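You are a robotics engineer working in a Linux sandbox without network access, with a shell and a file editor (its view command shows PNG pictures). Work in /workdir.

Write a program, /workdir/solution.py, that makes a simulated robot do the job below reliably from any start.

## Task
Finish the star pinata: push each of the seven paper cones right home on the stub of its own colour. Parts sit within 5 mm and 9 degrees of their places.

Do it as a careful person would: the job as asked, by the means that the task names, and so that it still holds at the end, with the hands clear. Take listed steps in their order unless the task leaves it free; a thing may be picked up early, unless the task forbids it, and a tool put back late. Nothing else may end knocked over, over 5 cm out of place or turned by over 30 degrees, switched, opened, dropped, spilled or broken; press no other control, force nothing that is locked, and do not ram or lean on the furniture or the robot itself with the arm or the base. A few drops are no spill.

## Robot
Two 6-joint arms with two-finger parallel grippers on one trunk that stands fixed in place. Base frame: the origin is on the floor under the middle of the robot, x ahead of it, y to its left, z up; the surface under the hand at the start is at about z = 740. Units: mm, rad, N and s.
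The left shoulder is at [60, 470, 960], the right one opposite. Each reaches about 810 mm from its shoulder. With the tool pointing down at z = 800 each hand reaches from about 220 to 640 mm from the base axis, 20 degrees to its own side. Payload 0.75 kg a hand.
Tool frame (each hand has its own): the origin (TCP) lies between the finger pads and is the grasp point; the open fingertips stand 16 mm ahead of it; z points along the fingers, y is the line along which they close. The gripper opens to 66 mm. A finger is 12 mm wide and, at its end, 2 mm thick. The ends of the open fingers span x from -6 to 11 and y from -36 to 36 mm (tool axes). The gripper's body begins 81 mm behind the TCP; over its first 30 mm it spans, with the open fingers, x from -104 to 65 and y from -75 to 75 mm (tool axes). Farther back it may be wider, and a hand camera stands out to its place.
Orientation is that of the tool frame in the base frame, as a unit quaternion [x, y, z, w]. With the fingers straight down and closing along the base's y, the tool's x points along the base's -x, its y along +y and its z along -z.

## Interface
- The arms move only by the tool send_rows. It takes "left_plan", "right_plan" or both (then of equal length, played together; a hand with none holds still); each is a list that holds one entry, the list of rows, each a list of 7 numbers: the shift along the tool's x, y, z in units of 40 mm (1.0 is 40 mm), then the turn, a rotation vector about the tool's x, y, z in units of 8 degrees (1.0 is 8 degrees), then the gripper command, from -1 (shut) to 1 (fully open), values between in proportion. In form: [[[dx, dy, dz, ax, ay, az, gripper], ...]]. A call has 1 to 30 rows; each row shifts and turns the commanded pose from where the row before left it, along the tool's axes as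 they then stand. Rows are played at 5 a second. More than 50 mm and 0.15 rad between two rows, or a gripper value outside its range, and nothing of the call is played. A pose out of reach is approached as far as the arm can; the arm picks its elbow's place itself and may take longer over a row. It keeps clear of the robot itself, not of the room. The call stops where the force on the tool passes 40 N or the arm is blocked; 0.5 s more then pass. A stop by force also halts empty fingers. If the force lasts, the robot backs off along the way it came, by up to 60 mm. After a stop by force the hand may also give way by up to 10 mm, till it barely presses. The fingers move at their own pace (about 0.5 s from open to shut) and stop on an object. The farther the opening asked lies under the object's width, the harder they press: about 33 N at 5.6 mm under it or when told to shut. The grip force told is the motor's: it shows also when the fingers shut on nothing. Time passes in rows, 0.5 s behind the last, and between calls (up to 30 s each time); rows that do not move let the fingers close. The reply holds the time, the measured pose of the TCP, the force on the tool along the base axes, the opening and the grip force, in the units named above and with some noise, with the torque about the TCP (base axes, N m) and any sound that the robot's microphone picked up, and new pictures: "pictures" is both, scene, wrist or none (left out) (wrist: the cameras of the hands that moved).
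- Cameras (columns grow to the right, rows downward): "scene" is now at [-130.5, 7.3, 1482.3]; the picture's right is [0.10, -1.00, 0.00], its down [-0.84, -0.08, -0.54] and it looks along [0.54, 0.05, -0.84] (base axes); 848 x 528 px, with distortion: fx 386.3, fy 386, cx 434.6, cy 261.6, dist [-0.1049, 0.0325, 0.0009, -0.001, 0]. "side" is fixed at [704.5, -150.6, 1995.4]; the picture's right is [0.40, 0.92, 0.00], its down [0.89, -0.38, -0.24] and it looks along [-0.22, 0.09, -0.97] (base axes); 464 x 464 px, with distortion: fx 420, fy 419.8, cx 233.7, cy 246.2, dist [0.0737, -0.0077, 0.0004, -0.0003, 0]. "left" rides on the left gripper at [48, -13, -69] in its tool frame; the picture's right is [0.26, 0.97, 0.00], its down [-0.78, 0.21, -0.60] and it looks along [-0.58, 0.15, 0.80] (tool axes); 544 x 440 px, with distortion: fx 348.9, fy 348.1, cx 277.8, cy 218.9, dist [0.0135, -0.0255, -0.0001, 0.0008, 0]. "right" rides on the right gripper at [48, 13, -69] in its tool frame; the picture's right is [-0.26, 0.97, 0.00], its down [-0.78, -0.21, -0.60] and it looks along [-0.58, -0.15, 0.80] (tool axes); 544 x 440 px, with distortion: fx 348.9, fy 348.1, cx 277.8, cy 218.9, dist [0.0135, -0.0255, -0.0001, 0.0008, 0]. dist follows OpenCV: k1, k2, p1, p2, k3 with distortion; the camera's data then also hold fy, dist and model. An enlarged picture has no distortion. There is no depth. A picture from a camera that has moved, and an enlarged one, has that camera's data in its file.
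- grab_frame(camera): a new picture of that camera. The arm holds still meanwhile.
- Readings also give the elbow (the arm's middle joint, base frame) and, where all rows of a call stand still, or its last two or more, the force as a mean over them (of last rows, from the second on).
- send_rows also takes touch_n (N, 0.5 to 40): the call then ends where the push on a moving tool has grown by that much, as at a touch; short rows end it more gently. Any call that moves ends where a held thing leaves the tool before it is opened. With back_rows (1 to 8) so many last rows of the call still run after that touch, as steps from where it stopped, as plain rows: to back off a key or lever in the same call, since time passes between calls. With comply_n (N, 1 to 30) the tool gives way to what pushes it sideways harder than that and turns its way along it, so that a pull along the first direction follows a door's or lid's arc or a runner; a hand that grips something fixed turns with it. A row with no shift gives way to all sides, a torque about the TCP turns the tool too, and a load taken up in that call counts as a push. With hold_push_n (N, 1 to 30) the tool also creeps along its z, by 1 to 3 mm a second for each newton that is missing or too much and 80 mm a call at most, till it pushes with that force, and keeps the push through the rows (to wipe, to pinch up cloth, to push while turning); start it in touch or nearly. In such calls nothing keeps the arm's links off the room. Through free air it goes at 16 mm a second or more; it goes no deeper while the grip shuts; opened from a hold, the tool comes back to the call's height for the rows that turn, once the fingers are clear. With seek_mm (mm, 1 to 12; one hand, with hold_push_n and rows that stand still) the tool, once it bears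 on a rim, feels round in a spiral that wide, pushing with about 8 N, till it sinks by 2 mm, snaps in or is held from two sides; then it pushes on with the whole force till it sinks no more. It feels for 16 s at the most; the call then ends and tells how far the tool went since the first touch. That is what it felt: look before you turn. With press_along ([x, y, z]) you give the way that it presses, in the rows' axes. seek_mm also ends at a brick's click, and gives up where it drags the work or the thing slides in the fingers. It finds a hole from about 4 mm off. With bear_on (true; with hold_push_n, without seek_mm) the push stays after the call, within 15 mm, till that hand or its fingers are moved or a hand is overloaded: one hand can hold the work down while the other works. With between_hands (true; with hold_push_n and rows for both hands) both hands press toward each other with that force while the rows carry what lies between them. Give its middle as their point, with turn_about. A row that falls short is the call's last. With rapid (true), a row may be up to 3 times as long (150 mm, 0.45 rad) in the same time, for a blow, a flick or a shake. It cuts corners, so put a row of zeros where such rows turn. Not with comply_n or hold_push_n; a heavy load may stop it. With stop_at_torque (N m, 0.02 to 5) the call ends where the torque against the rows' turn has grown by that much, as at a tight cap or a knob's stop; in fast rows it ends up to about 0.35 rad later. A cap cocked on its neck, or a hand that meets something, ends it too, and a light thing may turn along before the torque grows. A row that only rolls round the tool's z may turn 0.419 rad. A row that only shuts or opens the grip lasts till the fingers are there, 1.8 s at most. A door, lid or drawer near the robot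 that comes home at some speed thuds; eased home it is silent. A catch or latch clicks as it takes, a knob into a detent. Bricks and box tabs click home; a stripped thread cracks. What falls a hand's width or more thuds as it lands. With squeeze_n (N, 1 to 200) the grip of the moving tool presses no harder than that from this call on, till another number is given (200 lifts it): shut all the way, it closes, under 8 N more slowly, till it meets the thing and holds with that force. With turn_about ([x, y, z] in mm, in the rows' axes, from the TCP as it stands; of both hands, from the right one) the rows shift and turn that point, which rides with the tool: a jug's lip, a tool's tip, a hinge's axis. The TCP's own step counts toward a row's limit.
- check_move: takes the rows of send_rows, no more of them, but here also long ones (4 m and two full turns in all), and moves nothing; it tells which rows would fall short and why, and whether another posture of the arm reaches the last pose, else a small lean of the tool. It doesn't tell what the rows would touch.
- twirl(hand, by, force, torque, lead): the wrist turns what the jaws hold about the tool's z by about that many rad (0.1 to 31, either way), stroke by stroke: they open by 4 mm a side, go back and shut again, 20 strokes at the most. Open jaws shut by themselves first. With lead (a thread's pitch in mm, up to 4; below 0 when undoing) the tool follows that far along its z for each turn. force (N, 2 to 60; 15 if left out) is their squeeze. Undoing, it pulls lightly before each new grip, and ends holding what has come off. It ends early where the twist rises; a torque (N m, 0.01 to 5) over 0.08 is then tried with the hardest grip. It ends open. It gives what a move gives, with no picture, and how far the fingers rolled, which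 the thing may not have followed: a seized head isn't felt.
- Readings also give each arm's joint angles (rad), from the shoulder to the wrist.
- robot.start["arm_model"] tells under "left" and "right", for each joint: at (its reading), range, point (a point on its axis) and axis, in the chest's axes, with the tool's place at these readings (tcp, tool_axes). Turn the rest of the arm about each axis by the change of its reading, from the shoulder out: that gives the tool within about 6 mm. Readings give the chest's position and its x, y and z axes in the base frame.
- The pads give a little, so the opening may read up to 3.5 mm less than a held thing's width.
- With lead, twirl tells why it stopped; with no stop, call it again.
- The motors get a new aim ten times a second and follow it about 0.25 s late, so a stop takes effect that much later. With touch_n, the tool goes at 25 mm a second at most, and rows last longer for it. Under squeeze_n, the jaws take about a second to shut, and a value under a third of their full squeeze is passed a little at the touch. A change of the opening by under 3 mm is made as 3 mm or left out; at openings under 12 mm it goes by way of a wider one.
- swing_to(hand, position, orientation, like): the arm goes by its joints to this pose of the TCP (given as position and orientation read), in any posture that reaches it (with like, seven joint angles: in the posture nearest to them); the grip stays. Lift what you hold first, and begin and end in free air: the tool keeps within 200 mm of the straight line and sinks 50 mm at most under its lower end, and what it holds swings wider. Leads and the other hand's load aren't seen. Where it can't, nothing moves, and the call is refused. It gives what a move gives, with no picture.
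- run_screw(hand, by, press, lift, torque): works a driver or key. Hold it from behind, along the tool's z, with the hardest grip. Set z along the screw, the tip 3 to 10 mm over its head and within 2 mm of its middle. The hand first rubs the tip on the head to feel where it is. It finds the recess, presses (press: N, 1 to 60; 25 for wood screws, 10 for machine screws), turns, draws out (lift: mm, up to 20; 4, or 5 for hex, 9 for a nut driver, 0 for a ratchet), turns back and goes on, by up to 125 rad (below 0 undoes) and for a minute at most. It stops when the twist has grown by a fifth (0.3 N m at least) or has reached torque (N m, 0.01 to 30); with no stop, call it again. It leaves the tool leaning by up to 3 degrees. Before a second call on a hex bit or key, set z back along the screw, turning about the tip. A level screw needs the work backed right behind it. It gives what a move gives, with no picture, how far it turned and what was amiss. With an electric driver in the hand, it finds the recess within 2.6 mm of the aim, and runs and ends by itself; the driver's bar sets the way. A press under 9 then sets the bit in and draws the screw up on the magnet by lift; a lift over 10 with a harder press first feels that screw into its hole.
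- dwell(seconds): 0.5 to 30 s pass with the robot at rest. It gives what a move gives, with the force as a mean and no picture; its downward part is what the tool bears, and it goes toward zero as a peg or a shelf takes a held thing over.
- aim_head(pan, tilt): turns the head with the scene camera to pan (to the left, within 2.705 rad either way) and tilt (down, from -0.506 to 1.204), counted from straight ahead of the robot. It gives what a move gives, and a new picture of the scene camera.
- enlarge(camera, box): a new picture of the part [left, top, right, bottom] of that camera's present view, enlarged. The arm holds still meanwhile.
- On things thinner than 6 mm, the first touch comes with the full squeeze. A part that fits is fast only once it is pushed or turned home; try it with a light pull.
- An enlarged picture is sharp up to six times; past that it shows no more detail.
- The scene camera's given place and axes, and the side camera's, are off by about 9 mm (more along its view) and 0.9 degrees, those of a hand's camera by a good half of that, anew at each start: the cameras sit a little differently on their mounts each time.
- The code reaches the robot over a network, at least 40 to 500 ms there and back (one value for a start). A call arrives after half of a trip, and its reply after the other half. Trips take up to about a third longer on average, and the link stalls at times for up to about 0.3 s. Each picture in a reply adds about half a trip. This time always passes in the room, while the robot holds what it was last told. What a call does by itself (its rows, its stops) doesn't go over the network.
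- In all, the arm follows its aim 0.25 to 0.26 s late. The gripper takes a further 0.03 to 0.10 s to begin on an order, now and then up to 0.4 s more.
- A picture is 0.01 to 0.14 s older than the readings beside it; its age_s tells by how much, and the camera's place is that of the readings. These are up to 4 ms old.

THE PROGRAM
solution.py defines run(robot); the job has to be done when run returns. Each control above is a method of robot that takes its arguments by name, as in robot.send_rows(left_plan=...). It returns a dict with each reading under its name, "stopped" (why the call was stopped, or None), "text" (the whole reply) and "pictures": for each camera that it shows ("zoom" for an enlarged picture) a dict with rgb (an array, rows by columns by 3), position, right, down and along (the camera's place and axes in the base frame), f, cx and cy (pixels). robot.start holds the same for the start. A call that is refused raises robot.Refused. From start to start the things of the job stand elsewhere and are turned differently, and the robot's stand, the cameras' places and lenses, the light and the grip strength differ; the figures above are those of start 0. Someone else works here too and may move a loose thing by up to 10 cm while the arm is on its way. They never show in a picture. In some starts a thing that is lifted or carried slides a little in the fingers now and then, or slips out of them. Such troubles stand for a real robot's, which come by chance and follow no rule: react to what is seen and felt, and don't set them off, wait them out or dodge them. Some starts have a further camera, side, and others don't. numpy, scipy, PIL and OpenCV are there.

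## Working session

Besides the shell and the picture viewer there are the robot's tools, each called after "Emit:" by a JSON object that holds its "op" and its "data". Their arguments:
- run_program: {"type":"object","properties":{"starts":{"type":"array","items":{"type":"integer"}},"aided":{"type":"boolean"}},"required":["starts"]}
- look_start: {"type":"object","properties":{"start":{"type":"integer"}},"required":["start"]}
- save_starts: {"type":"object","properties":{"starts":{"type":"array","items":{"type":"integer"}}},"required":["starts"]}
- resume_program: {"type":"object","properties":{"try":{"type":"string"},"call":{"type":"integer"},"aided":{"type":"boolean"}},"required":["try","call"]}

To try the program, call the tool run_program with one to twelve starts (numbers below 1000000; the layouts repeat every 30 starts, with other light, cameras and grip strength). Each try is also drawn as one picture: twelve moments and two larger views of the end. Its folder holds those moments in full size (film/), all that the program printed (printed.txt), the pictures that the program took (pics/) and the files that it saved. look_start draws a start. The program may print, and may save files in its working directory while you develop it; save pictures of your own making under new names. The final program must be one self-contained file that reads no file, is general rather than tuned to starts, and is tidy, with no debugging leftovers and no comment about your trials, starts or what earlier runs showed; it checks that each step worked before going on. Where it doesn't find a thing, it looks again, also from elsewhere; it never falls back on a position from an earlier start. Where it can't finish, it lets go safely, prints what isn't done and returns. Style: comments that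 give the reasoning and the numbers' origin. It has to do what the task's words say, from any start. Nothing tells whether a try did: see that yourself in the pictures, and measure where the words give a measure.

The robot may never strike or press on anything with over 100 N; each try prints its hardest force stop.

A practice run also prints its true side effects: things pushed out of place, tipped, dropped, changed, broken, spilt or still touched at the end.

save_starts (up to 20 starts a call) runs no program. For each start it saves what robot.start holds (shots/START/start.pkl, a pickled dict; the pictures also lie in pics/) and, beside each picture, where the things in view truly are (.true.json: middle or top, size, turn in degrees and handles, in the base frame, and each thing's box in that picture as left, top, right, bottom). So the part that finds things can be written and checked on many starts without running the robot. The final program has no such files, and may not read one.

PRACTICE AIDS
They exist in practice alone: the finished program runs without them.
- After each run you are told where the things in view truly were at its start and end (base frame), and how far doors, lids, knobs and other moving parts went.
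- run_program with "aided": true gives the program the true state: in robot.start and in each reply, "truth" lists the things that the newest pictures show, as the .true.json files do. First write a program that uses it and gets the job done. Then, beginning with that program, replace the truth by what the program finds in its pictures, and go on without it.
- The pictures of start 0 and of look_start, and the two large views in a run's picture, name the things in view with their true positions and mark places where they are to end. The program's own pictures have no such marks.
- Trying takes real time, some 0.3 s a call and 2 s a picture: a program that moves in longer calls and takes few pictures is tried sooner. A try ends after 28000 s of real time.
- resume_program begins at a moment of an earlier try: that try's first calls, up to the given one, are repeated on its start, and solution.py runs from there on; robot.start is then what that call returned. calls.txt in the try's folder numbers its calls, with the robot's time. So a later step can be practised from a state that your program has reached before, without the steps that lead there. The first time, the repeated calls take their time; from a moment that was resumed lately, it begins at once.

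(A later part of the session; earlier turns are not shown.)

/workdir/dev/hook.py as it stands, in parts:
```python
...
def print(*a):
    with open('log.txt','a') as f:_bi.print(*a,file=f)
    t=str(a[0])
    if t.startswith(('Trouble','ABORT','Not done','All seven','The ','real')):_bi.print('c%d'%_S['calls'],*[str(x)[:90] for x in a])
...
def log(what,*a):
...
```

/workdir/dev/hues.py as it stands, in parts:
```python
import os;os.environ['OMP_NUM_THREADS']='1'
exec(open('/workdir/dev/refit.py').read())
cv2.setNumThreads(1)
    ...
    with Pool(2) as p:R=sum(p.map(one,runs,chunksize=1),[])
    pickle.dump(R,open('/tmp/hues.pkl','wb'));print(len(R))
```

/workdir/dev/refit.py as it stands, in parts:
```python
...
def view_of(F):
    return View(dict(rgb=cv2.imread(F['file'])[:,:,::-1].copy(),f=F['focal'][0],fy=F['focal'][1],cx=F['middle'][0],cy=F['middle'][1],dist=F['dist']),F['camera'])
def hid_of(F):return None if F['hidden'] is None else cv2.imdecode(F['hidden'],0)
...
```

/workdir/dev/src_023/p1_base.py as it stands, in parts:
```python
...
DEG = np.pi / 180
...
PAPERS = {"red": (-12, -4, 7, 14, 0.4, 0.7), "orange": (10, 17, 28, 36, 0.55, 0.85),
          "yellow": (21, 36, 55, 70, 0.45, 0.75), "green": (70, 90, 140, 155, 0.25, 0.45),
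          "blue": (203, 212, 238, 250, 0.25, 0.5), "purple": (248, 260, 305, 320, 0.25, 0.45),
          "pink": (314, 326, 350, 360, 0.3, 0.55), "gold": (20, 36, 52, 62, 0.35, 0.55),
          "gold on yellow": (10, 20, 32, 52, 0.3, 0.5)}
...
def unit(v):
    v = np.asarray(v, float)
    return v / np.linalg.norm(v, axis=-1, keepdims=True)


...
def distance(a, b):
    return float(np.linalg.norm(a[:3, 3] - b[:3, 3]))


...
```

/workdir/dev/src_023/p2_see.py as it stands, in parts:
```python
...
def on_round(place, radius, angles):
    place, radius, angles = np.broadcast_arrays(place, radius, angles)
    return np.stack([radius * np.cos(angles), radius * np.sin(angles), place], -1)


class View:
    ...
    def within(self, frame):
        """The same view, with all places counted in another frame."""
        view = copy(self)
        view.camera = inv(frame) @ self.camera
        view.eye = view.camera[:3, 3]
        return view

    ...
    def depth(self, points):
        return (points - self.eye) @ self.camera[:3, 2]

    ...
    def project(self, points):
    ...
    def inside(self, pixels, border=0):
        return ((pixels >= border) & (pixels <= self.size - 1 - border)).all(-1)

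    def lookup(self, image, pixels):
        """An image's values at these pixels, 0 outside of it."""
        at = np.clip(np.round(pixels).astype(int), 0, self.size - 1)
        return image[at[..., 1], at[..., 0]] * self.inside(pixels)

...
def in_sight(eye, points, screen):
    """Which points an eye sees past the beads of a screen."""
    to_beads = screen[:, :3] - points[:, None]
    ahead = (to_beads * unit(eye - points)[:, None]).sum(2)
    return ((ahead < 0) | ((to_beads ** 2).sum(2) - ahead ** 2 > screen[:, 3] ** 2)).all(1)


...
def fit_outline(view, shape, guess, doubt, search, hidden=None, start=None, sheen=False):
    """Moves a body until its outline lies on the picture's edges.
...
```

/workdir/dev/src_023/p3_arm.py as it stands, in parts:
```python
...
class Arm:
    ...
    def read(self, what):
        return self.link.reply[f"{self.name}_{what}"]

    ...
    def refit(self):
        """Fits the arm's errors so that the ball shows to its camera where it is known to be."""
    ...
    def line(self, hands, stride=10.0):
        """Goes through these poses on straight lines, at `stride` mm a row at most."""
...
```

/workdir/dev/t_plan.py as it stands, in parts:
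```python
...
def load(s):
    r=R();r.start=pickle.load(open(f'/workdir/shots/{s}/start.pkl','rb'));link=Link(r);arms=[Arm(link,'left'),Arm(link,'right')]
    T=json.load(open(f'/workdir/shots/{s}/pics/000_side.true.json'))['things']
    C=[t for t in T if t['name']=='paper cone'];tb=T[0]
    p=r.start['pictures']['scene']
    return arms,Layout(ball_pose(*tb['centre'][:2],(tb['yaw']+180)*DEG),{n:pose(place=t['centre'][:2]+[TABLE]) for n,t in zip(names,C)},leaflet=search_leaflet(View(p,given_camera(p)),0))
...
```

```bash
cd /workdir && cat > /tmp/h2.py <<'EOF'
import pickle,numpy as np,cv2,collections
R=pickle.load(open('/tmp/hues.pkl','rb'))
def hsv(a):return cv2.cvtColor(a[None].astype(np.float32)/255,cv2.COLOR_RGB2HSV)[0]
D=collections.defaultdict(list)
for run,cam,c,kind,f,px in R:D[(c,cam,run)].append(hsv(px))
ref={'pink':335,'yellow':50,'green':120,'orange':25,'blue':217,'purple':280,'red':0,'table':20}
for c in ref:
  for cams in (('scene',),('left','right')):
    rows=[];meds=[]
    for (cc,cam,run),L in D.items():
        if cc==c and cam in cams:
            m=np.array([[np.median((a[:,0]-ref[c]+180)%360-180)+ref[c],np.median(a[:,1]),np.median(a[:,2])] for a in L]);rows.append(m);meds.append(np.median(m,0))
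    if not rows:continue
    m=np.vstack(rows);p=lambda x,k:np.percentile(x,[0,1,10,50,90,99,100]).round(k).tolist()
    print(f'{c:7s}{cams[0]:6s}n{len(m):5d} H',p(m[:,0],0),'S',p(m[:,1],2),'V',p(m[:,2],2),' per-cam H',np.percentile(np.array(meds)[:,0],[0,50,100]).round(0))
import matplotlib;matplotlib.use('Agg');import matplotlib.pyplot as plt
fig,ax=plt.subplots(2,2,figsize=(15,10))
for i,cams in enumerate((('scene',),('left','right'))):
  for c,col in (('table','k'),('red','r'),('orange','tab:orange'),('yellow','y'),('pink','m')):
    L=[np.vstack(L) for (cc,cam,run),L in D.items() if cc==c and cam in cams]
    if not L:continue
    a=np.vstack(L);a=a[np.random.choice(len(a),4000)];h=(a[:,0]+180)%360-180
    ax[i,0].plot(h,a[:,1],'.',color=col,ms=1.5);ax[i,1].plot(h,a[:,2],'.',color=col,ms=1.5)
  for x in ax[i]:x.set_xlim(-50,70);x.grid()
plt.tight_layout();plt.savefig('/tmp/m.png',dpi=80)
EOF
python3 /tmp/h2.py
```

```text
pink   scene n  983 H [319.0, 323.0, 330.0, 338.0, 343.0, 345.0, 345.0] S [0.52, 0.55, 0.63, 0.68, 0.75, 0.76, 0.76] V [0.33, 0.36, 0.56, 0.76, 0.89, 0.96, 0.98]  per-cam H [323. 336. 343.]
pink   left  n 1455 H [319.0, 323.0, 330.0, 337.0, 344.0, 363.0, 393.0] S [0.3, 0.55, 0.63, 0.68, 0.72, 0.8, 0.84] V [0.14, 0.3, 0.44, 0.65, 0.86, 0.99, 1.0]  per-cam H [324. 337. 364.]
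yellow scene n  852 H [43.0, 43.0, 45.0, 47.0, 50.0, 57.0, 58.0] S [0.74, 0.77, 0.85, 0.9, 0.93, 0.95, 0.96] V [0.58, 0.62, 0.7, 0.81, 0.91, 0.97, 0.98]  per-cam H [44. 47. 57.]
yellow left  n 1501 H [1.0, 6.0, 34.0, 43.0, 50.0, 53.0, 57.0] S [0.48, 0.64, 0.73, 0.82, 0.88, 0.93, 0.95] V [0.18, 0.25, 0.32, 0.7, 0.9, 1.0, 1.0]  per-cam H [27. 44. 53.]
green  scene n  893 H [109.0, 109.0, 112.0, 117.0, 121.0, 124.0, 128.0] S [0.51, 0.54, 0.57, 0.6, 0.65, 0.68, 0.68] V [0.26, 0.27, 0.39, 0.54, 0.62, 0.72, 0.74]  per-cam H [110. 117. 123.]
green  left  n 1954 H [0.0, 64.0, 110.0, 116.0, 122.0, 131.0, 135.0] S [0.3, 0.38, 0.49, 0.57, 0.6, 0.66, 0.81] V [0.12, 0.15, 0.29, 0.51, 0.65, 0.77, 0.86]  per-cam H [101. 117. 130.]
orange scene n  939 H [4.0, 18.0, 20.0, 23.0, 27.0, 34.0, 35.0] S [0.65, 0.72, 0.81, 0.85, 0.91, 0.93, 0.93] V [0.4, 0.41, 0.62, 0.77, 0.88, 0.94, 0.99]  per-cam H [21. 24. 34.]
orange left  n 1991 H [0.0, 12.0, 17.0, 21.0, 27.0, 31.0, 167.0] S [0.17, 0.7, 0.77, 0.83, 0.88, 0.91, 0.92] V [0.16, 0.26, 0.39, 0.71, 0.89, 1.0, 1.0]  per-cam H [16. 21. 30.]
blue   scene n 1091 H [212.0, 212.0, 216.0, 219.0, 221.0, 222.0, 223.0] S [0.6, 0.61, 0.63, 0.69, 0.75, 0.77, 0.78] V [0.38, 0.39, 0.46, 0.58, 0.69, 0.81, 0.82]  per-cam H [212. 219. 221.]
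blue   left  n 2057 H [211.0, 214.0, 218.0, 221.0, 225.0, 252.0, 364.0] S [0.32, 0.41, 0.56, 0.64, 0.7, 0.76, 0.82] V [0.13, 0.18, 0.24, 0.47, 0.67, 0.81, 0.97]  per-cam H [214. 221. 224.]
purple scene n 1044 H [273.0, 274.0, 277.0, 286.0, 299.0, 305.0, 364.0] S [0.49, 0.49, 0.51, 0.56, 0.61, 0.63, 0.8] V [0.35, 0.36, 0.4, 0.5, 0.62, 0.73, 0.76]  per-cam H [274. 285. 304.]
purple left  n 1822 H [264.0, 267.0, 278.0, 287.0, 302.0, 324.0, 363.0] S [0.28, 0.39, 0.49, 0.53, 0.57, 0.62, 0.83] V [0.13, 0.18, 0.23, 0.46, 0.63, 0.73, 0.86]  per-cam H [271. 287. 310.]
red    scene n 1191 H [0.0, 0.0, 1.0, 2.0, 3.0, 3.0, 4.0] S [0.77, 0.78, 0.8, 0.84, 0.86, 0.88, 0.88] V [0.48, 0.49, 0.54, 0.61, 0.69, 0.77, 0.79]  per-cam H [0. 2. 3.]
red    left  n 1528 H [-2.0, -1.0, 1.0, 2.0, 3.0, 4.0, 5.0] S [0.59, 0.63, 0.69, 0.79, 0.83, 0.86, 0.88] V [0.16, 0.18, 0.25, 0.48, 0.66, 0.79, 0.84]  per-cam H [-1.  2.  4.]
table  scene n  627 H [19.0, 19.0, 20.0, 21.0, 23.0, 28.0, 28.0] S [0.44, 0.44, 0.5, 0.54, 0.6, 0.63, 0.63] V [0.3, 0.31, 0.34, 0.41, 0.51, 0.55, 0.57]  per-cam H [19. 21. 28.]Traceback (most recent call last):
  File "/tmp/h2.py", line 16, in <module>
    import matplotlib;matplotlib.use('Agg');import matplotlib.pyplot as plt
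    ^^^^^^^^^^^^^^^^^
ModuleNotFoundError: No module named 'matplotlib'
```

```bash
cd /workdir && cat > /tmp/h3.py <<'EOF'
import pickle,numpy as np,cv2,collections
np.set_printoptions(precision=2,suppress=True,linewidth=200)
R=pickle.load(open('/tmp/hues.pkl','rb'))
def hsv(a):return cv2.cvtColor(a[None].astype(np.float32)/255,cv2.COLOR_RGB2HSV)[0]
D=collections.defaultdict(list)
for run,cam,c,kind,f,px in R:D[(run,cam,c)].append(np.median(px,0))
cols=['red','orange','yellow','green','blue','purple','pink','table']
runs=sorted({k[0] for k in D})
def ch(m):
    l=np.log(m+1);return np.stack([l[...,0]-l[...,1],l[...,2]-l[...,1]],-1)
ref={c:np.median(np.vstack([ch(np.array(D[k])) for k in D if k[2]==c and k[1]=='scene']),0) for c in cols}
print(ref)
for run in runs:
    if run[:3] in('021',):continue
    print(run[4:].ljust(8),' '.join(f"{c[:2]}{np.median(ch(np.array(D[(run,'scene',c)])),0)-ref[c]}" for c in cols if (run,'scene',c) in D), np.median(D[(run,'scene','table')],0))
EOF
python3 /tmp/h3.py
```

```text
{'red': array([ 1.61, -0.15]), 'orange': array([ 0.72, -1.2 ]), 'yellow': array([ 0.21, -2.07]), 'green': array([-0.82, -0.91]), 'blue': array([-0.58,  0.59]), 'purple': array([0.68, 0.8 ]), 'pink': array([1.13, 0.61]), 'table': array([ 0.41, -0.35])}
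start0   re[ 0.05 -0.05] or[ 0.06 -0.03] ye[ 0.05 -0.21] gr[ 0.02 -0.07] bl[ 0.04 -0.03] pu[ 0.05 -0.01] pi[ 0.11 -0.04] ta[ 0.07 -0.08] [91. 57. 36.]
start10  re[0.06 0.01] or[-0.02  0.11] ye[ 0.   -0.05] gr[-0.03  0.  ] bl[-0.02  0.  ] pu[0.01 0.02] pi[-0.03  0.02] ta[-0.02  0.01] [91.5  60.75 43.25]
start14  re[-0.01 -0.02] or[-0.01  0.02] ye[ 0.01 -0.1 ] gr[ 0.05 -0.01] bl[ 0.01 -0.03] pu[ 0.03 -0.03] pi[-0.03 -0.01] ta[ 0.03 -0.02] [106.    68.25  46.25]
start17  re[ 0.1  -0.13] or[-0.02 -0.12] ye[ 0.01 -0.51] gr[ 0.05 -0.11] bl[ 0.06 -0.11] pu[ 0.07 -0.07] pi[-0.05 -0.1 ] ta[ 0.06 -0.1 ] [106.5  66.   41. ]
start21  re[ 0.06 -0.02] or[-0.05 -0.03] ye[-0.03 -0.06] gr[-0.06 -0.01] bl[-0.   -0.07] pu[ 0.01 -0.01] pi[-0.08 -0.  ] ta[-0.01  0.01] [101.5  67.5  48. ]
start5   re[0.1  0.01] or[-0.11 -0.02] ye[-0.06 -0.09] gr[-0.04  0.05] bl[-0.1  -0.03] pu[-0.04 -0.  ] pi[-0.12  0.02] ta[-0.   -0.01] [100.  66.  46.]
start6   re[-0.03  0.05] or[0.08 0.  ] ye[0.03 0.09] gr[0.01 0.06] bl[0.04 0.  ] pu[0.02 0.04] pi[0.01 0.06] ta[-0.01  0.07] [99.25 66.5  50.75]
start9   re[0.01 0.05] or[0.04 0.26] ye[-0.01  0.03] gr[-0.02  0.08] bl[-0.03  0.05] pu[-0.04  0.08] pi[0.   0.01] ta[-0.05  0.08] [102.  71.  54.]
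start11  re[-0.    0.05] or[-0.01  0.15] ye[-0.    0.05] gr[-0.05  0.05] bl[0.   0.02] pu[-0.02  0.05] pi[-0.    0.03] ta[-0.05  0.02] [93.  64.  45.5]
start12  re[0.04 0.07] or[-0.04  0.18] ye[-0.02  0.32] gr[0.02 0.14] bl[-0.01 -0.01] pu[-0.02 -0.02] pi[-0.05  0.01] ta[-0.    0.09] [134.5  88.5  68. ]
start13  re[ 0.05 -0.01] or[-0.01  0.11] ye[ 0.03 -0.04] gr[ 0.   -0.01] bl[ 0.02 -0.04] pu[-0.01  0.03] pi[ 0.02 -0.  ] ta[ 0.   -0.01] [90. 59. 41.]
start15  re[0.07 0.01] or[0.01 0.03] ye[ 0.03 -0.06] gr[ 0.03 -0.  ] bl[ 0.04 -0.02] pu[0.06 0.02] pi[ 0.01 -0.01] ta[0.04 0.04] [109.   68.5  50.5]
start16  re[ 0.14 -0.01] or[ 0.02 -0.02] ye[ 0.03 -0.19] gr[-0.   -0.01] bl[-0.   -0.01] pu[0.03 0.04] pi[0.05 0.04] ta[ 0.05 -0.02] [78.  48.5 33. ]
start18  re[0.04 0.07] or[0.02 0.15] ye[0.01 0.03] gr[-0.07  0.04] bl[-0.05  0.05] pu[-0.03  0.08] pi[0.03 0.05] ta[-0.04  0.05] [87.   59.   43.75]
start19  re[ 0.04 -0.  ] or[-0.02 -0.03] ye[-0.01 -0.26] gr[ 0.01 -0.03] bl[-0.04 -0.02] pu[ 0.04 -0.  ] pi[-0.02  0.01] ta[ 0.03 -0.02] [108.  69.  48.]
start20  re[0.03 0.03] or[-0.09 -0.1 ] ye[-0.06 -0.03] gr[-0.02  0.06] bl[-0.06 -0.01] pu[-0.04  0.02] pi[-0.05  0.04] ta[-0.05  0.02] [100.5  70.   51. ]
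start22  re[ 0.01 -0.05] or[-0.12 -0.07] ye[-0.07  0.22] gr[0.05 0.02] bl[-0.02 -0.09] pu[-0.02 -0.04] pi[-0.15 -0.03] ta[ 0.   -0.04] [129.25  86.25  58.  ]
start23  re[0.03 0.01] or[-0.15 -0.16] ye[-0.06  0.07] gr[-0.01  0.05] bl[-0.07 -0.06] pu[-0.06 -0.04] pi[-0.09 -0.05] ta[-0.04 -0.02] [125.75  84.25  60.  ]
start24  re[0.01 0.03] or[-0.06  0.09] ye[-0.04 -0.16] gr[-0.06  0.01] bl[-0.08  0.  ] pu[-0.03  0.02] pi[-0.06  0.01] ta[-0.06  0.03] [97.  68.5 49. ]
start25  re[ 0.08 -0.05] or[0.03 0.04] ye[ 0.05 -0.23] gr[ 0.08 -0.03] bl[ 0.06 -0.05] pu[ 0.09 -0.01] pi[ 0.02 -0.02] ta[ 0.07 -0.04] [114.    70.25  48.  ]
start27  re[0.   0.01] or[-0.06  0.14] ye[-0.01 -0.06] gr[-0.    0.03] bl[-0.02  0.01] pu[0.   0.03] pi[-0.05  0.03] ta[-0.    0.04] [105.5  70.   52. ]
start28  re[ 0.01 -0.  ] or[-0.02  0.08] ye[-0.01 -0.04] gr[-0.03 -0.02] bl[-0.02 -0.01] pu[-0.05 -0.01] pi[-0.02  0.01] ta[-0.01  0.  ] [90.   60.25 42.5 ]
start29  re[0.11 0.01] or[ 0.02 -0.07] ye[0.02 0.05] gr[0.01 0.01] bl[0.03 0.01] pu[0.01 0.02] pi[0.08 0.04] ta[ 0.03 -0.  ] [80.75 50.75 36.  ]
start31  re[0.02 0.06] or[-0.01  0.18] ye[0.01 0.3 ] gr[0.01 0.06] bl[0.02 0.04] pu[-0.02  0.05] pi[-0.02  0.06] ta[-0.01  0.05] [84.   55.   40.75]
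start32  re[ 0.09 -0.03] or[-0.03 -0.  ] ye[ 0.01 -0.06] gr[ 0.04 -0.03] bl[ 0.13 -0.1 ] pu[ 0.05 -0.06] pi[-0.01 -0.03] ta[0.03 0.  ] [134.75  87.    61.  ]
start33  re[ 0.04 -0.07] or[-0.16 -0.05] ye[-0.07  0.52] gr[ 0.04 -0.01] bl[ 0.02 -0.13] pu[-0.01 -0.08] pi[-0.2  -0.09] ta[ 0.02 -0.07] [137.5   88.25  58.75]
start34  re[0.   0.12] or[-0.02  0.15] ye[-0.02  0.48] gr[-0.08  0.1 ] bl[-0.04  0.09] pu[-0.03  0.13] pi[-0.01  0.14] ta[-0.05  0.11] [84. 58. 46.]
start37  re[-0.09  0.02] or[-0.35  0.29] ye[-0.17  0.64] gr[-0.07  0.08] bl[-0.08 -0.14] pu[-0.15 -0.05] pi[-0.34 -0.07] ta[-0.16  0.03] [126.5  98.   71. ]
```

```bash
cd /workdir && cat > /tmp/h4.py <<'EOF'
import pickle,numpy as np,cv2,collections
R=pickle.load(open('/tmp/hues.pkl','rb'))
def hsv(a):return cv2.cvtColor(a[None].astype(np.float32)/255,cv2.COLOR_RGB2HSV)[0]
D=collections.defaultdict(list)
for run,cam,c,kind,f,px in R:D[(c,'scene' if cam=='scene' else 'hand')].append(hsv(px))
rows=[]
for cam in ('scene','hand'):
  row=[]
  for k in (2,1):
    im=np.full((420,720,3),255,np.uint8)
    for h in range(-50,71,10):cv2.line(im,((h+50)*6,0),((h+50)*6,400),(200,200,200));cv2.putText(im,str(h),((h+50)*6-8,415),0,.4,(0,0,0))
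    for v in range(0,11):cv2.line(im,(0,400-v*40),(720,400-v*40),(200,200,200));cv2.putText(im,str(v/10),(0,400-v*40+12),0,.4,(0,0,0))
    cv2.putText(im,cam+' '+'HSV'[k],(40,390),0,.6,(0,0,0))
    for c,col in (('pink',(255,0,255)),('red',(0,0,255)),('orange',(0,128,255)),('yellow',(0,170,0)),('table',(0,0,0))):
        if (c,cam) not in D:continue
        a=np.vstack(D[(c,cam)]);a=a[np.random.choice(len(a),7000)];h=(a[:,0]+180)%360-180
        x=((h+50)*6).astype(int);y=(400-a[:,k]*400).astype(int);ok=(x>=0)&(x<720);im[y[ok],x[ok]]=col
    row.append(im)
  rows.append(np.hstack(row))
cv2.imwrite('/tmp/m.png',np.vstack(rows))
EOF
python3 /tmp/h4.py
```

```text
(no output)
```

View /tmp/m.png

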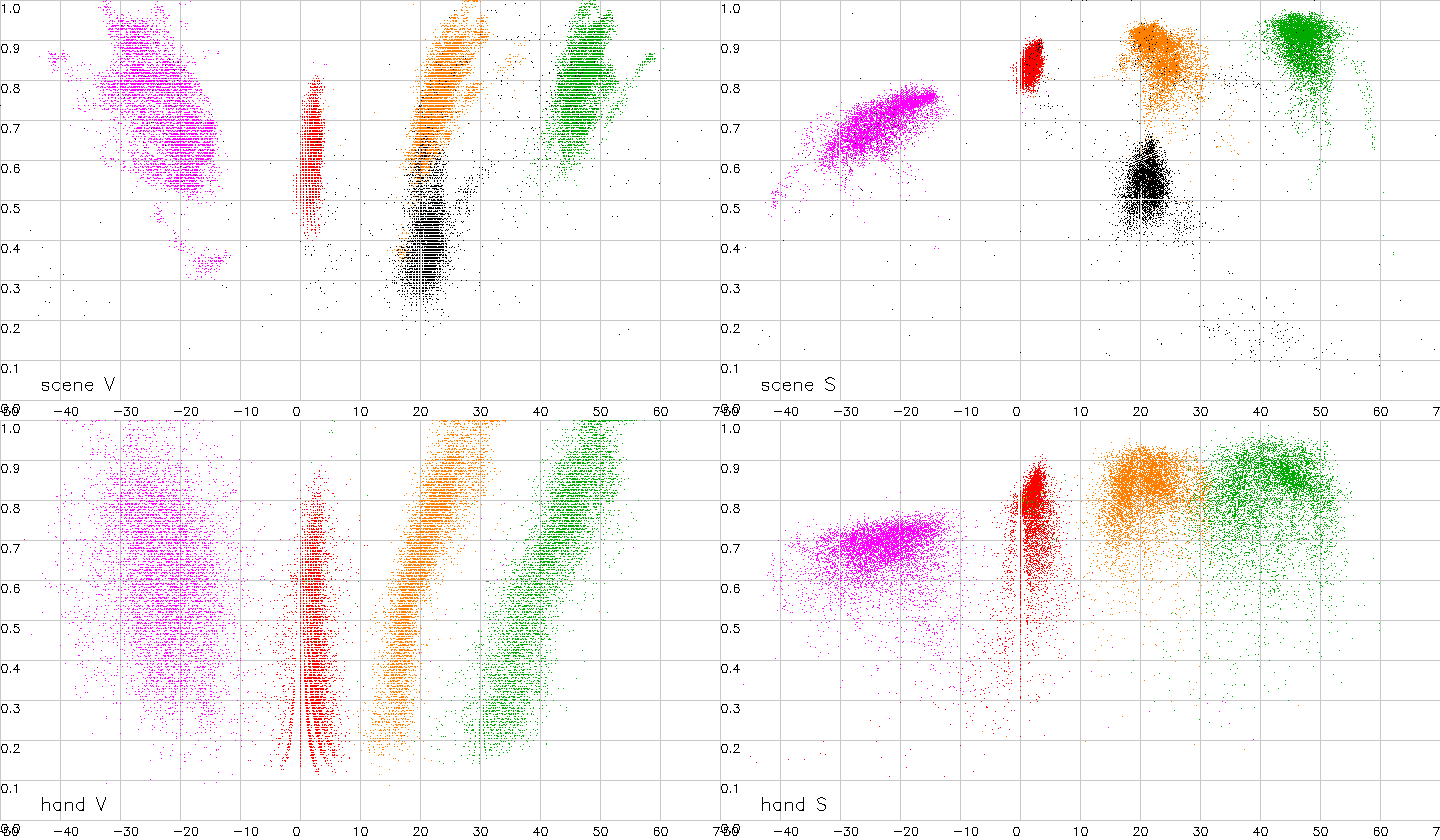

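```bash
cd /workdir && cat > /tmp/h5.py <<'EOF'
import os;os.environ['OMP_NUM_THREADS']='1'
exec(open('/workdir/dev/refit.py').read())
import collections
D=collections.defaultdict(list)
rng=np.random.default_rng(0)
for f in sorted(glob.glob('/tmp/fits_02[2-4]*.pkl')):
    seen=set()
    for F in pickle.load(open(f,'rb')):
        if F['out'][1]<.75 or len(F['shape'])>3:continue
        c=F['shape'][0][1]
        if (F['file'],c) in seen or (c not in('orange','yellow') and rng.uniform()>.15):continue
        seen.add((F['file'],c));v=view_of(F);own=v.within(F['out'][0]);hid=hid_of(F)
        P=on_round(24,22,np.arange(0,360,10)*DEG);N=unit(P*[1,1,0]);k=((N*unit(own.eye-P)).sum(1)>.45)&(own.depth(P)>20)&in_sight(own.eye,P,F['shape'][0][3])
        px=own.project(P[k]);k=own.inside(px,2)
        if hid is not None:k&=own.lookup(hid,px)==0
        if not k.any():continue
        px=np.round(px[k]).astype(int);D[c if c in('orange','yellow') else 'other'].append(cv2.cvtColor(v.rgb[px[:,1],px[:,0]][None]/255,cv2.COLOR_RGB2HSV)[0])
R=pickle.load(open('/tmp/hues.pkl','rb'));E=collections.defaultdict(list)
for run,cam,c,kind,f,px in R:
    if kind=='cone':E[c].append(cv2.cvtColor(px[None].astype(np.float32)/255,cv2.COLOR_RGB2HSV)[0])
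rows=[]
for c in ('orange','yellow'):
  row=[]
  for k in (2,1):
    im=np.full((420,720,3),255,np.uint8)
    for h in range(0,71,10):cv2.line(im,(h*10,0),(h*10,400),(200,200,200));cv2.putText(im,str(h),(h*10-8,415),0,.4,(0,0,0))
    for v in range(0,11):cv2.line(im,(0,400-v*40),(720,400-v*40),(200,200,200));cv2.putText(im,str(v/10),(0,400-v*40+12),0,.4,(0,0,0))
    cv2.putText(im,c+' '+'HSV'[k],(40,390),0,.6,(0,0,0))
    for L,col in ((E[c],(0,128,255)),(D[c],(255,0,0))):
        a=np.vstack(L);a=a[np.random.choice(len(a),7000)];h=a[:,0]/np.interp(a[:,2],[.2,.6,1],[.76,.95,1.32])
        x=(h*10).astype(int);y=(400-a[:,k]*400).astype(int);ok=(x>=0)&(x<720);im[y[ok],x[ok]]=col
    row.append(im)
  rows.append(np.hstack(row))
cv2.imwrite('/tmp/m.png',np.vstack(rows))
a=np.vstack(D['other']);print(np.percentile(a[:,0]/np.interp(a[:,2],[.2,.6,1],[.76,.95,1.32]),[2,10,50,90,98]),np.percentile(a[:,0],[2,10,50,90,98]),np.percentile(a[:,1]*100,[2,10,50,90,98]))
EOF
python3 /tmp/h5.py
```

```text
[31.8 35.  39.2 43.7 47.4] [27.  31.7 37.6 43.1 46.5] [51.6 64.9 75.5 80.6 83.1]
```

View /tmp/m.png

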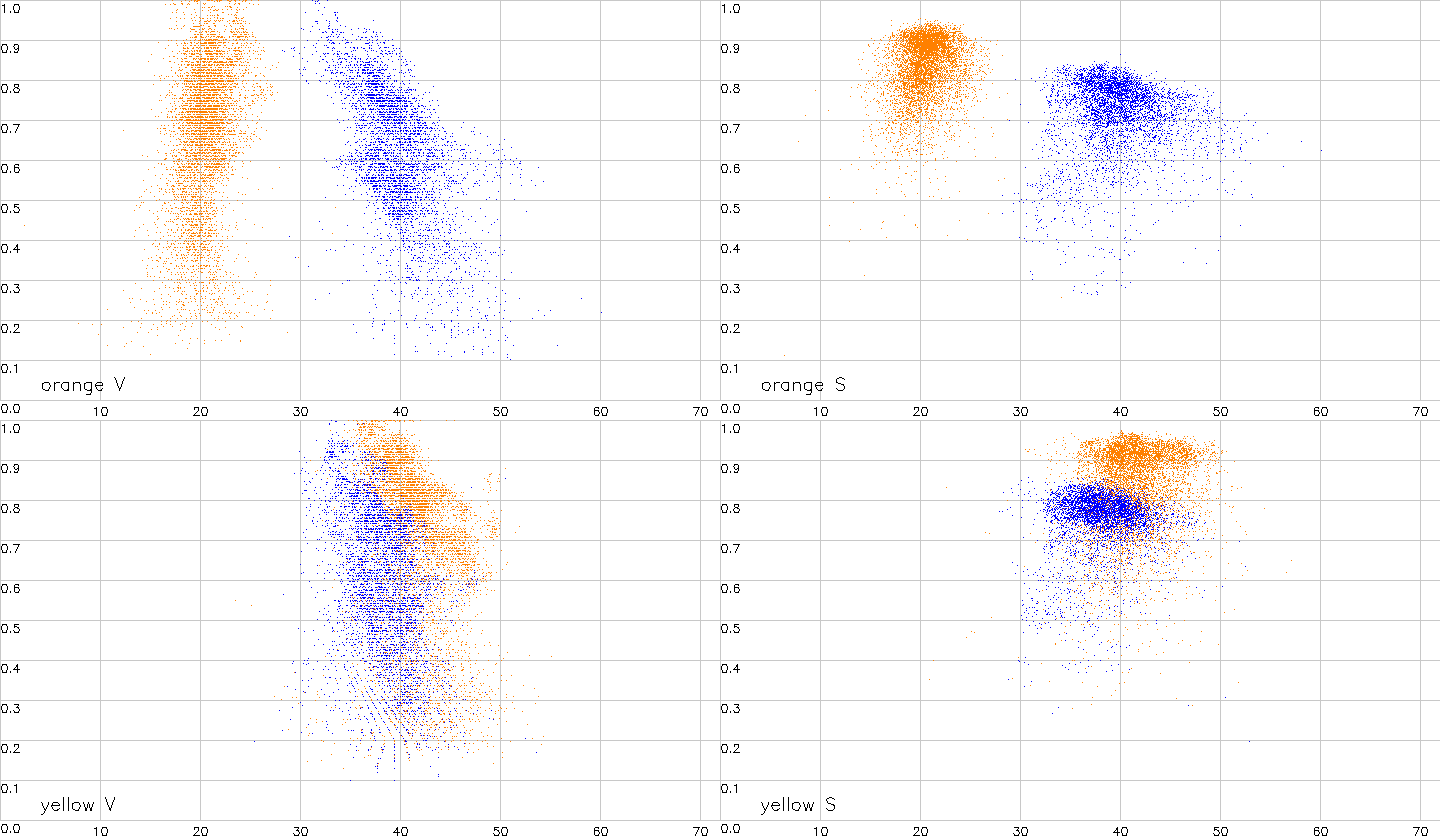

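```bash
cd /workdir && cat > dev/ev2.py <<'EOF'
import os;os.environ['OMP_NUM_THREADS']='1'
exec(open('/workdir/dev/refit.py').read())
cv2.setNumThreads(1)
from multiprocessing import Pool
rng=np.random.default_rng(0);A=[]
for f in sorted(glob.glob('/tmp/fits_02[2-4]*.pkl')):
    seen={}
    for F in pickle.load(open(f,'rb')):
        c='ball' if len(F['shape'])>3 else F['shape'][0][1]
        F['kind']=c+('S' if 'zoom' in F['file'] else 'H');key=(F['file'],c)
        if key not in seen or F['out'][1]>seen[key]['out'][1]:seen[key]=F
    for F in seen.values():
        p={'ballH':.05,'ballS':.12,'orangeH':.3,'orangeS':.3,'yellowH':.35,'yellowS':.3,'redH':.12}.get(F['kind'],.012)
        if F['out'][1]>.3 and rng.uniform()<p:A.append(F)
def one(a):
    n,cast=a;F=A[n];v=view_of(F)
    if cast:
        r=np.random.default_rng(n);v.rgb=(np.clip(v.rgb*r.uniform(.85,1.25),0,255)*np.exp(r.normal(size=3)*.06)).clip(0,255).astype(np.float32)
    b,s=fit_outline(v,F['shape'],F['guess'],F['doubt'],F['search'],hid_of(F),F['start'],F['sheen'])
    return s,distance(b,F['out'][0])
def ev(name):
    print(name)
    for cast in (0,1):
        with Pool(2) as p:M=np.array(p.map(one,[(n,cast) for n in range(len(A))],chunksize=8))
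        K=np.array([F['kind'] if F['kind'][:3] in('bal','ora','yel','red') else 'other' for F in A])
        print('  cast',cast,' | '.join(f"{k} {np.percentile(M[K==k,0],5):.2f} {M[K==k,0].mean():.3f} m{(M[K==k,1]>1.5).sum()}" for k in ('ballH','ballS','orangeH','orangeS','yellowH','yellowS','redH','other')),flush=True)
def likeness2(rgb, colour):
    hsv = cv2.cvtColor(np.ascontiguousarray(rgb, np.float32) / 255, cv2.COLOR_RGB2HSV)
    hue,sat,val=np.moveaxis(hsv,-1,0)
    if colour in WARM:hue=np.where(hue<90,hue/np.interp(val,[.2,.6,1],[.78,.95,1.27]),hue)
    hues, saturations = PAPERS[colour][:4], PAPERS[colour][4:]
    return (np.interp(hue, hues, [0, 1, 1, 0], period=360)*np.interp(sat, saturations, [0, 1]) * np.interp(val, [0.06, 0.12], [0, 1]))
if __name__=='__main__':
    print(len(A));ev('old')
    likeness=likeness2;WARM=('orange','yellow','gold','gold on yellow')
    PAPERS.update({'orange':(10,17,29,37,.55,.85),'yellow':(26,37,56,70,.45,.75),'gold':(23,36,52,62,.35,.55),'gold on yellow':(15,25,34,50,.3,.5)})
    ev('new')
EOF
time python3 dev/ev2.py
```

```text
887
old
  cast 0 ballH 0.74 0.889 m0 | ballS 0.87 0.901 m0 | orangeH 0.74 0.919 m0 | orangeS 0.91 0.978 m0 | yellowH 0.70 0.870 m0 | yellowS 0.87 0.941 m0 | redH 0.81 0.918 m0 | other 0.74 0.941 m0
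  cast 1 ballH 0.76 0.888 m0 | ballS 0.86 0.902 m0 | orangeH 0.74 0.909 m3 | orangeS 0.84 0.967 m3 | yellowH 0.61 0.847 m2 | yellowS 0.84 0.929 m0 | redH 0.80 0.908 m1 | other 0.73 0.935 m1
new
  cast 0 ballH 0.74 0.886 m0 | ballS 0.86 0.900 m0 | orangeH 0.76 0.919 m3 | orangeS 0.91 0.974 m1 | yellowH 0.73 0.885 m0 | yellowS 0.87 0.938 m1 | redH 0.81 0.919 m0 | other 0.74 0.942 m0
  cast 1 ballH 0.75 0.887 m0 | ballS 0.86 0.902 m0 | orangeH 0.75 0.912 m3 | orangeS 0.89 0.969 m2 | yellowH 0.55 0.825 m4 | yellowS 0.62 0.889 m1 | redH 0.81 0.911 m1 | other 0.73 0.932 m1
real	1m18.786s
user	2m32.181s
sys	0m2.792s
```

```bash
cd /workdir && cat > /tmp/e.py <<'EOF'
s=open('/workdir/dev/ev2.py').read();exec(s[:s.index("if __name__")])
likeness=likeness2;old=dict(PAPERS)
WARM=('orange','yellow');PAPERS.update({'orange':(10,17,29,37,.55,.85),'yellow':(26,37,56,70,.45,.75)});ev('or+ye')
WARM=('orange','yellow','gold');PAPERS.update({'gold':(23,36,52,62,.35,.55),'yellow':(25,36,56,70,.45,.75)});ev('or+ye+gold')
WARM=('orange','yellow','gold','gold on yellow');PAPERS.update({'gold on yellow':(10,20,30,60,.3,.5)});ev('all')
EOF
time python3 /tmp/e.py
```

```text
or+ye
  cast 0 ballH 0.74 0.886 m0 | ballS 0.86 0.900 m0 | orangeH 0.74 0.918 m3 | orangeS 0.91 0.978 m0 | yellowH 0.71 0.871 m0 | yellowS 0.87 0.941 m0 | redH 0.81 0.918 m0 | other 0.74 0.941 m0
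  cast 1 ballH 0.75 0.887 m0 | ballS 0.86 0.902 m0 | orangeH 0.74 0.912 m3 | orangeS 0.84 0.967 m3 | yellowH 0.58 0.845 m3 | yellowS 0.84 0.928 m0 | redH 0.80 0.908 m1 | other 0.73 0.935 m1
or+ye+gold
  cast 0 ballH 0.74 0.886 m0 | ballS 0.86 0.900 m0 | orangeH 0.76 0.919 m3 | orangeS 0.91 0.974 m1 | yellowH 0.71 0.873 m0 | yellowS 0.87 0.941 m0 | redH 0.81 0.919 m0 | other 0.74 0.942 m0
  cast 1 ballH 0.75 0.887 m0 | ballS 0.86 0.901 m0 | orangeH 0.75 0.912 m3 | orangeS 0.89 0.969 m2 | yellowH 0.60 0.847 m2 | yellowS 0.84 0.928 m0 | redH 0.81 0.911 m1 | other 0.73 0.932 m1
all
  cast 0 ballH 0.74 0.886 m0 | ballS 0.86 0.900 m0 | orangeH 0.76 0.919 m3 | orangeS 0.91 0.974 m1 | yellowH 0.73 0.888 m0 | yellowS 0.87 0.938 m1 | redH 0.81 0.919 m0 | other 0.74 0.942 m0
  cast 1 ballH 0.75 0.887 m0 | ballS 0.86 0.901 m0 | orangeH 0.75 0.912 m3 | orangeS 0.89 0.969 m2 | yellowH 0.63 0.865 m1 | yellowS 0.86 0.936 m0 | redH 0.81 0.911 m1 | other 0.73 0.932 m1
real	1m55.472s
user	3m43.633s
sys	0m4.098s
```

```bash
cd /workdir && cat > /tmp/h6.py <<'EOF'
import pickle,numpy as np,cv2,collections,glob
np.set_printoptions(precision=2,suppress=True,linewidth=200)
R=pickle.load(open('/tmp/hues.pkl','rb'))
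def hsv(a):return cv2.cvtColor(a[None].astype(np.float32)/255,cv2.COLOR_RGB2HSV)[0]
W={}
for run in {r[0] for r in R}:
    for cam in ('scene','left','right'):
        f=sorted(glob.glob(f'/workdir/runs/{run}/pics/*_{cam}.png'))[0]
        a=cv2.imread(f)[::3,::3,::-1].reshape(-1,3).astype(float);h=hsv(a)
        k=(h[:,0]>8)&(h[:,0]<45)&(h[:,1]>.25)&(h[:,1]<.75)&(h[:,2]>.15)
        l=np.log(a[k]+1);W[run,cam]=np.median(l-l.mean(1,keepdims=True),0),k.mean(),f
for cam in ('scene','left','right'):
    m=np.array([w[0] for k,w in W.items() if k[1]==cam]);print(cam,np.exp(np.median(m,0)),m.std(0),min(w[1] for k,w in W.items() if k[1]==cam))
ref0=np.median([w[0] for w in W.values()],0);print(np.exp(ref0))
ref={'pink':335,'yellow':50,'green':120,'orange':25,'blue':217,'purple':280,'red':0,'table':20}
for c in ref:
  for cams in (('scene',),('left','right')):
    o=[]
    for wb in (0,1):
      D=collections.defaultdict(list)
      for run,cam,cc,kind,f,px in R:
        if cc==c and cam in cams:
            h=hsv(np.median(px,0)[None]*np.exp(wb*(ref0-W[run,cam][0])))[0]
            if c in('orange','yellow','table') and h[0]<70:h[0]/=np.interp(h[2],[.2,.6,1],[.78,.95,1.27])
            D[run,cam].append([(h[0]-ref[c]+180)%360-180+ref[c],h[1]*100])
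      if D:m=np.array([np.median(v,0) for v in D.values() if len(v)>5]);o.append(f'H {m[:,0].min():.0f}..{m[:,0].max():.0f} sd{m[:,0].std():.1f} S {m[:,1].min():.0f}..{m[:,1].max():.0f}')
    print(c,cams[0],*o,sep='   ')
EOF
python3 /tmp/h6.py
```

```text
scene [1.58 0.96 0.66] [0.04 0.02 0.04] 0.36060472213299066
left [1.49 0.97 0.69] [0.05 0.01 0.05] 0.28036929057337223
right [1.48 0.97 0.69] [0.05 0.01 0.05] 0.4800777453838678
[1.52 0.97 0.68]
pink   scene   H 323..343 sd3.9 S 55..73   H 326..342 sd3.8 S 58..72
pink   left   H 325..362 sd6.2 S 61..83   H 332..362 sd4.4 S 63..82
yellow   scene   H 38..50 sd2.5 S 77..94   H 38..55 sd3.2 S 79..93
yellow   left   H 22..52 sd3.8 S 68..93   H 24..49 sd3.1 S 65..93
green   scene   H 111..123 sd3.1 S 56..64   H 114..123 sd2.0 S 57..62
green   left   H 105..131 sd4.6 S 49..61   H 105..118 sd2.1 S 49..61
orange   scene   H 19..30 sd2.0 S 72..91   H 19..28 sd2.0 S 75..90
orange   left   H 18..25 sd1.4 S 76..91   H 18..27 sd1.6 S 77..90
blue   scene   H 213..221 sd1.6 S 63..73   H 213..220 sd1.5 S 64..74
blue   left   H 213..224 sd1.7 S 58..77   H 215..223 sd1.5 S 57..71
purple   scene   H 275..303 sd7.0 S 52..61   H 272..290 sd4.4 S 50..59
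purple   left   H 270..309 sd8.1 S 47..59   H 278..301 sd4.2 S 48..56
red   scene   H 1..3 sd0.5 S 80..87   H 1..2 sd0.2 S 79..85
red   left   H -1..3 sd0.9 S 66..84   H 1..3 sd0.4 S 69..82
table   scene   H 20..32 sd1.9 S 43..62   H 24..32 sd2.2 S 45..58
table   left
```

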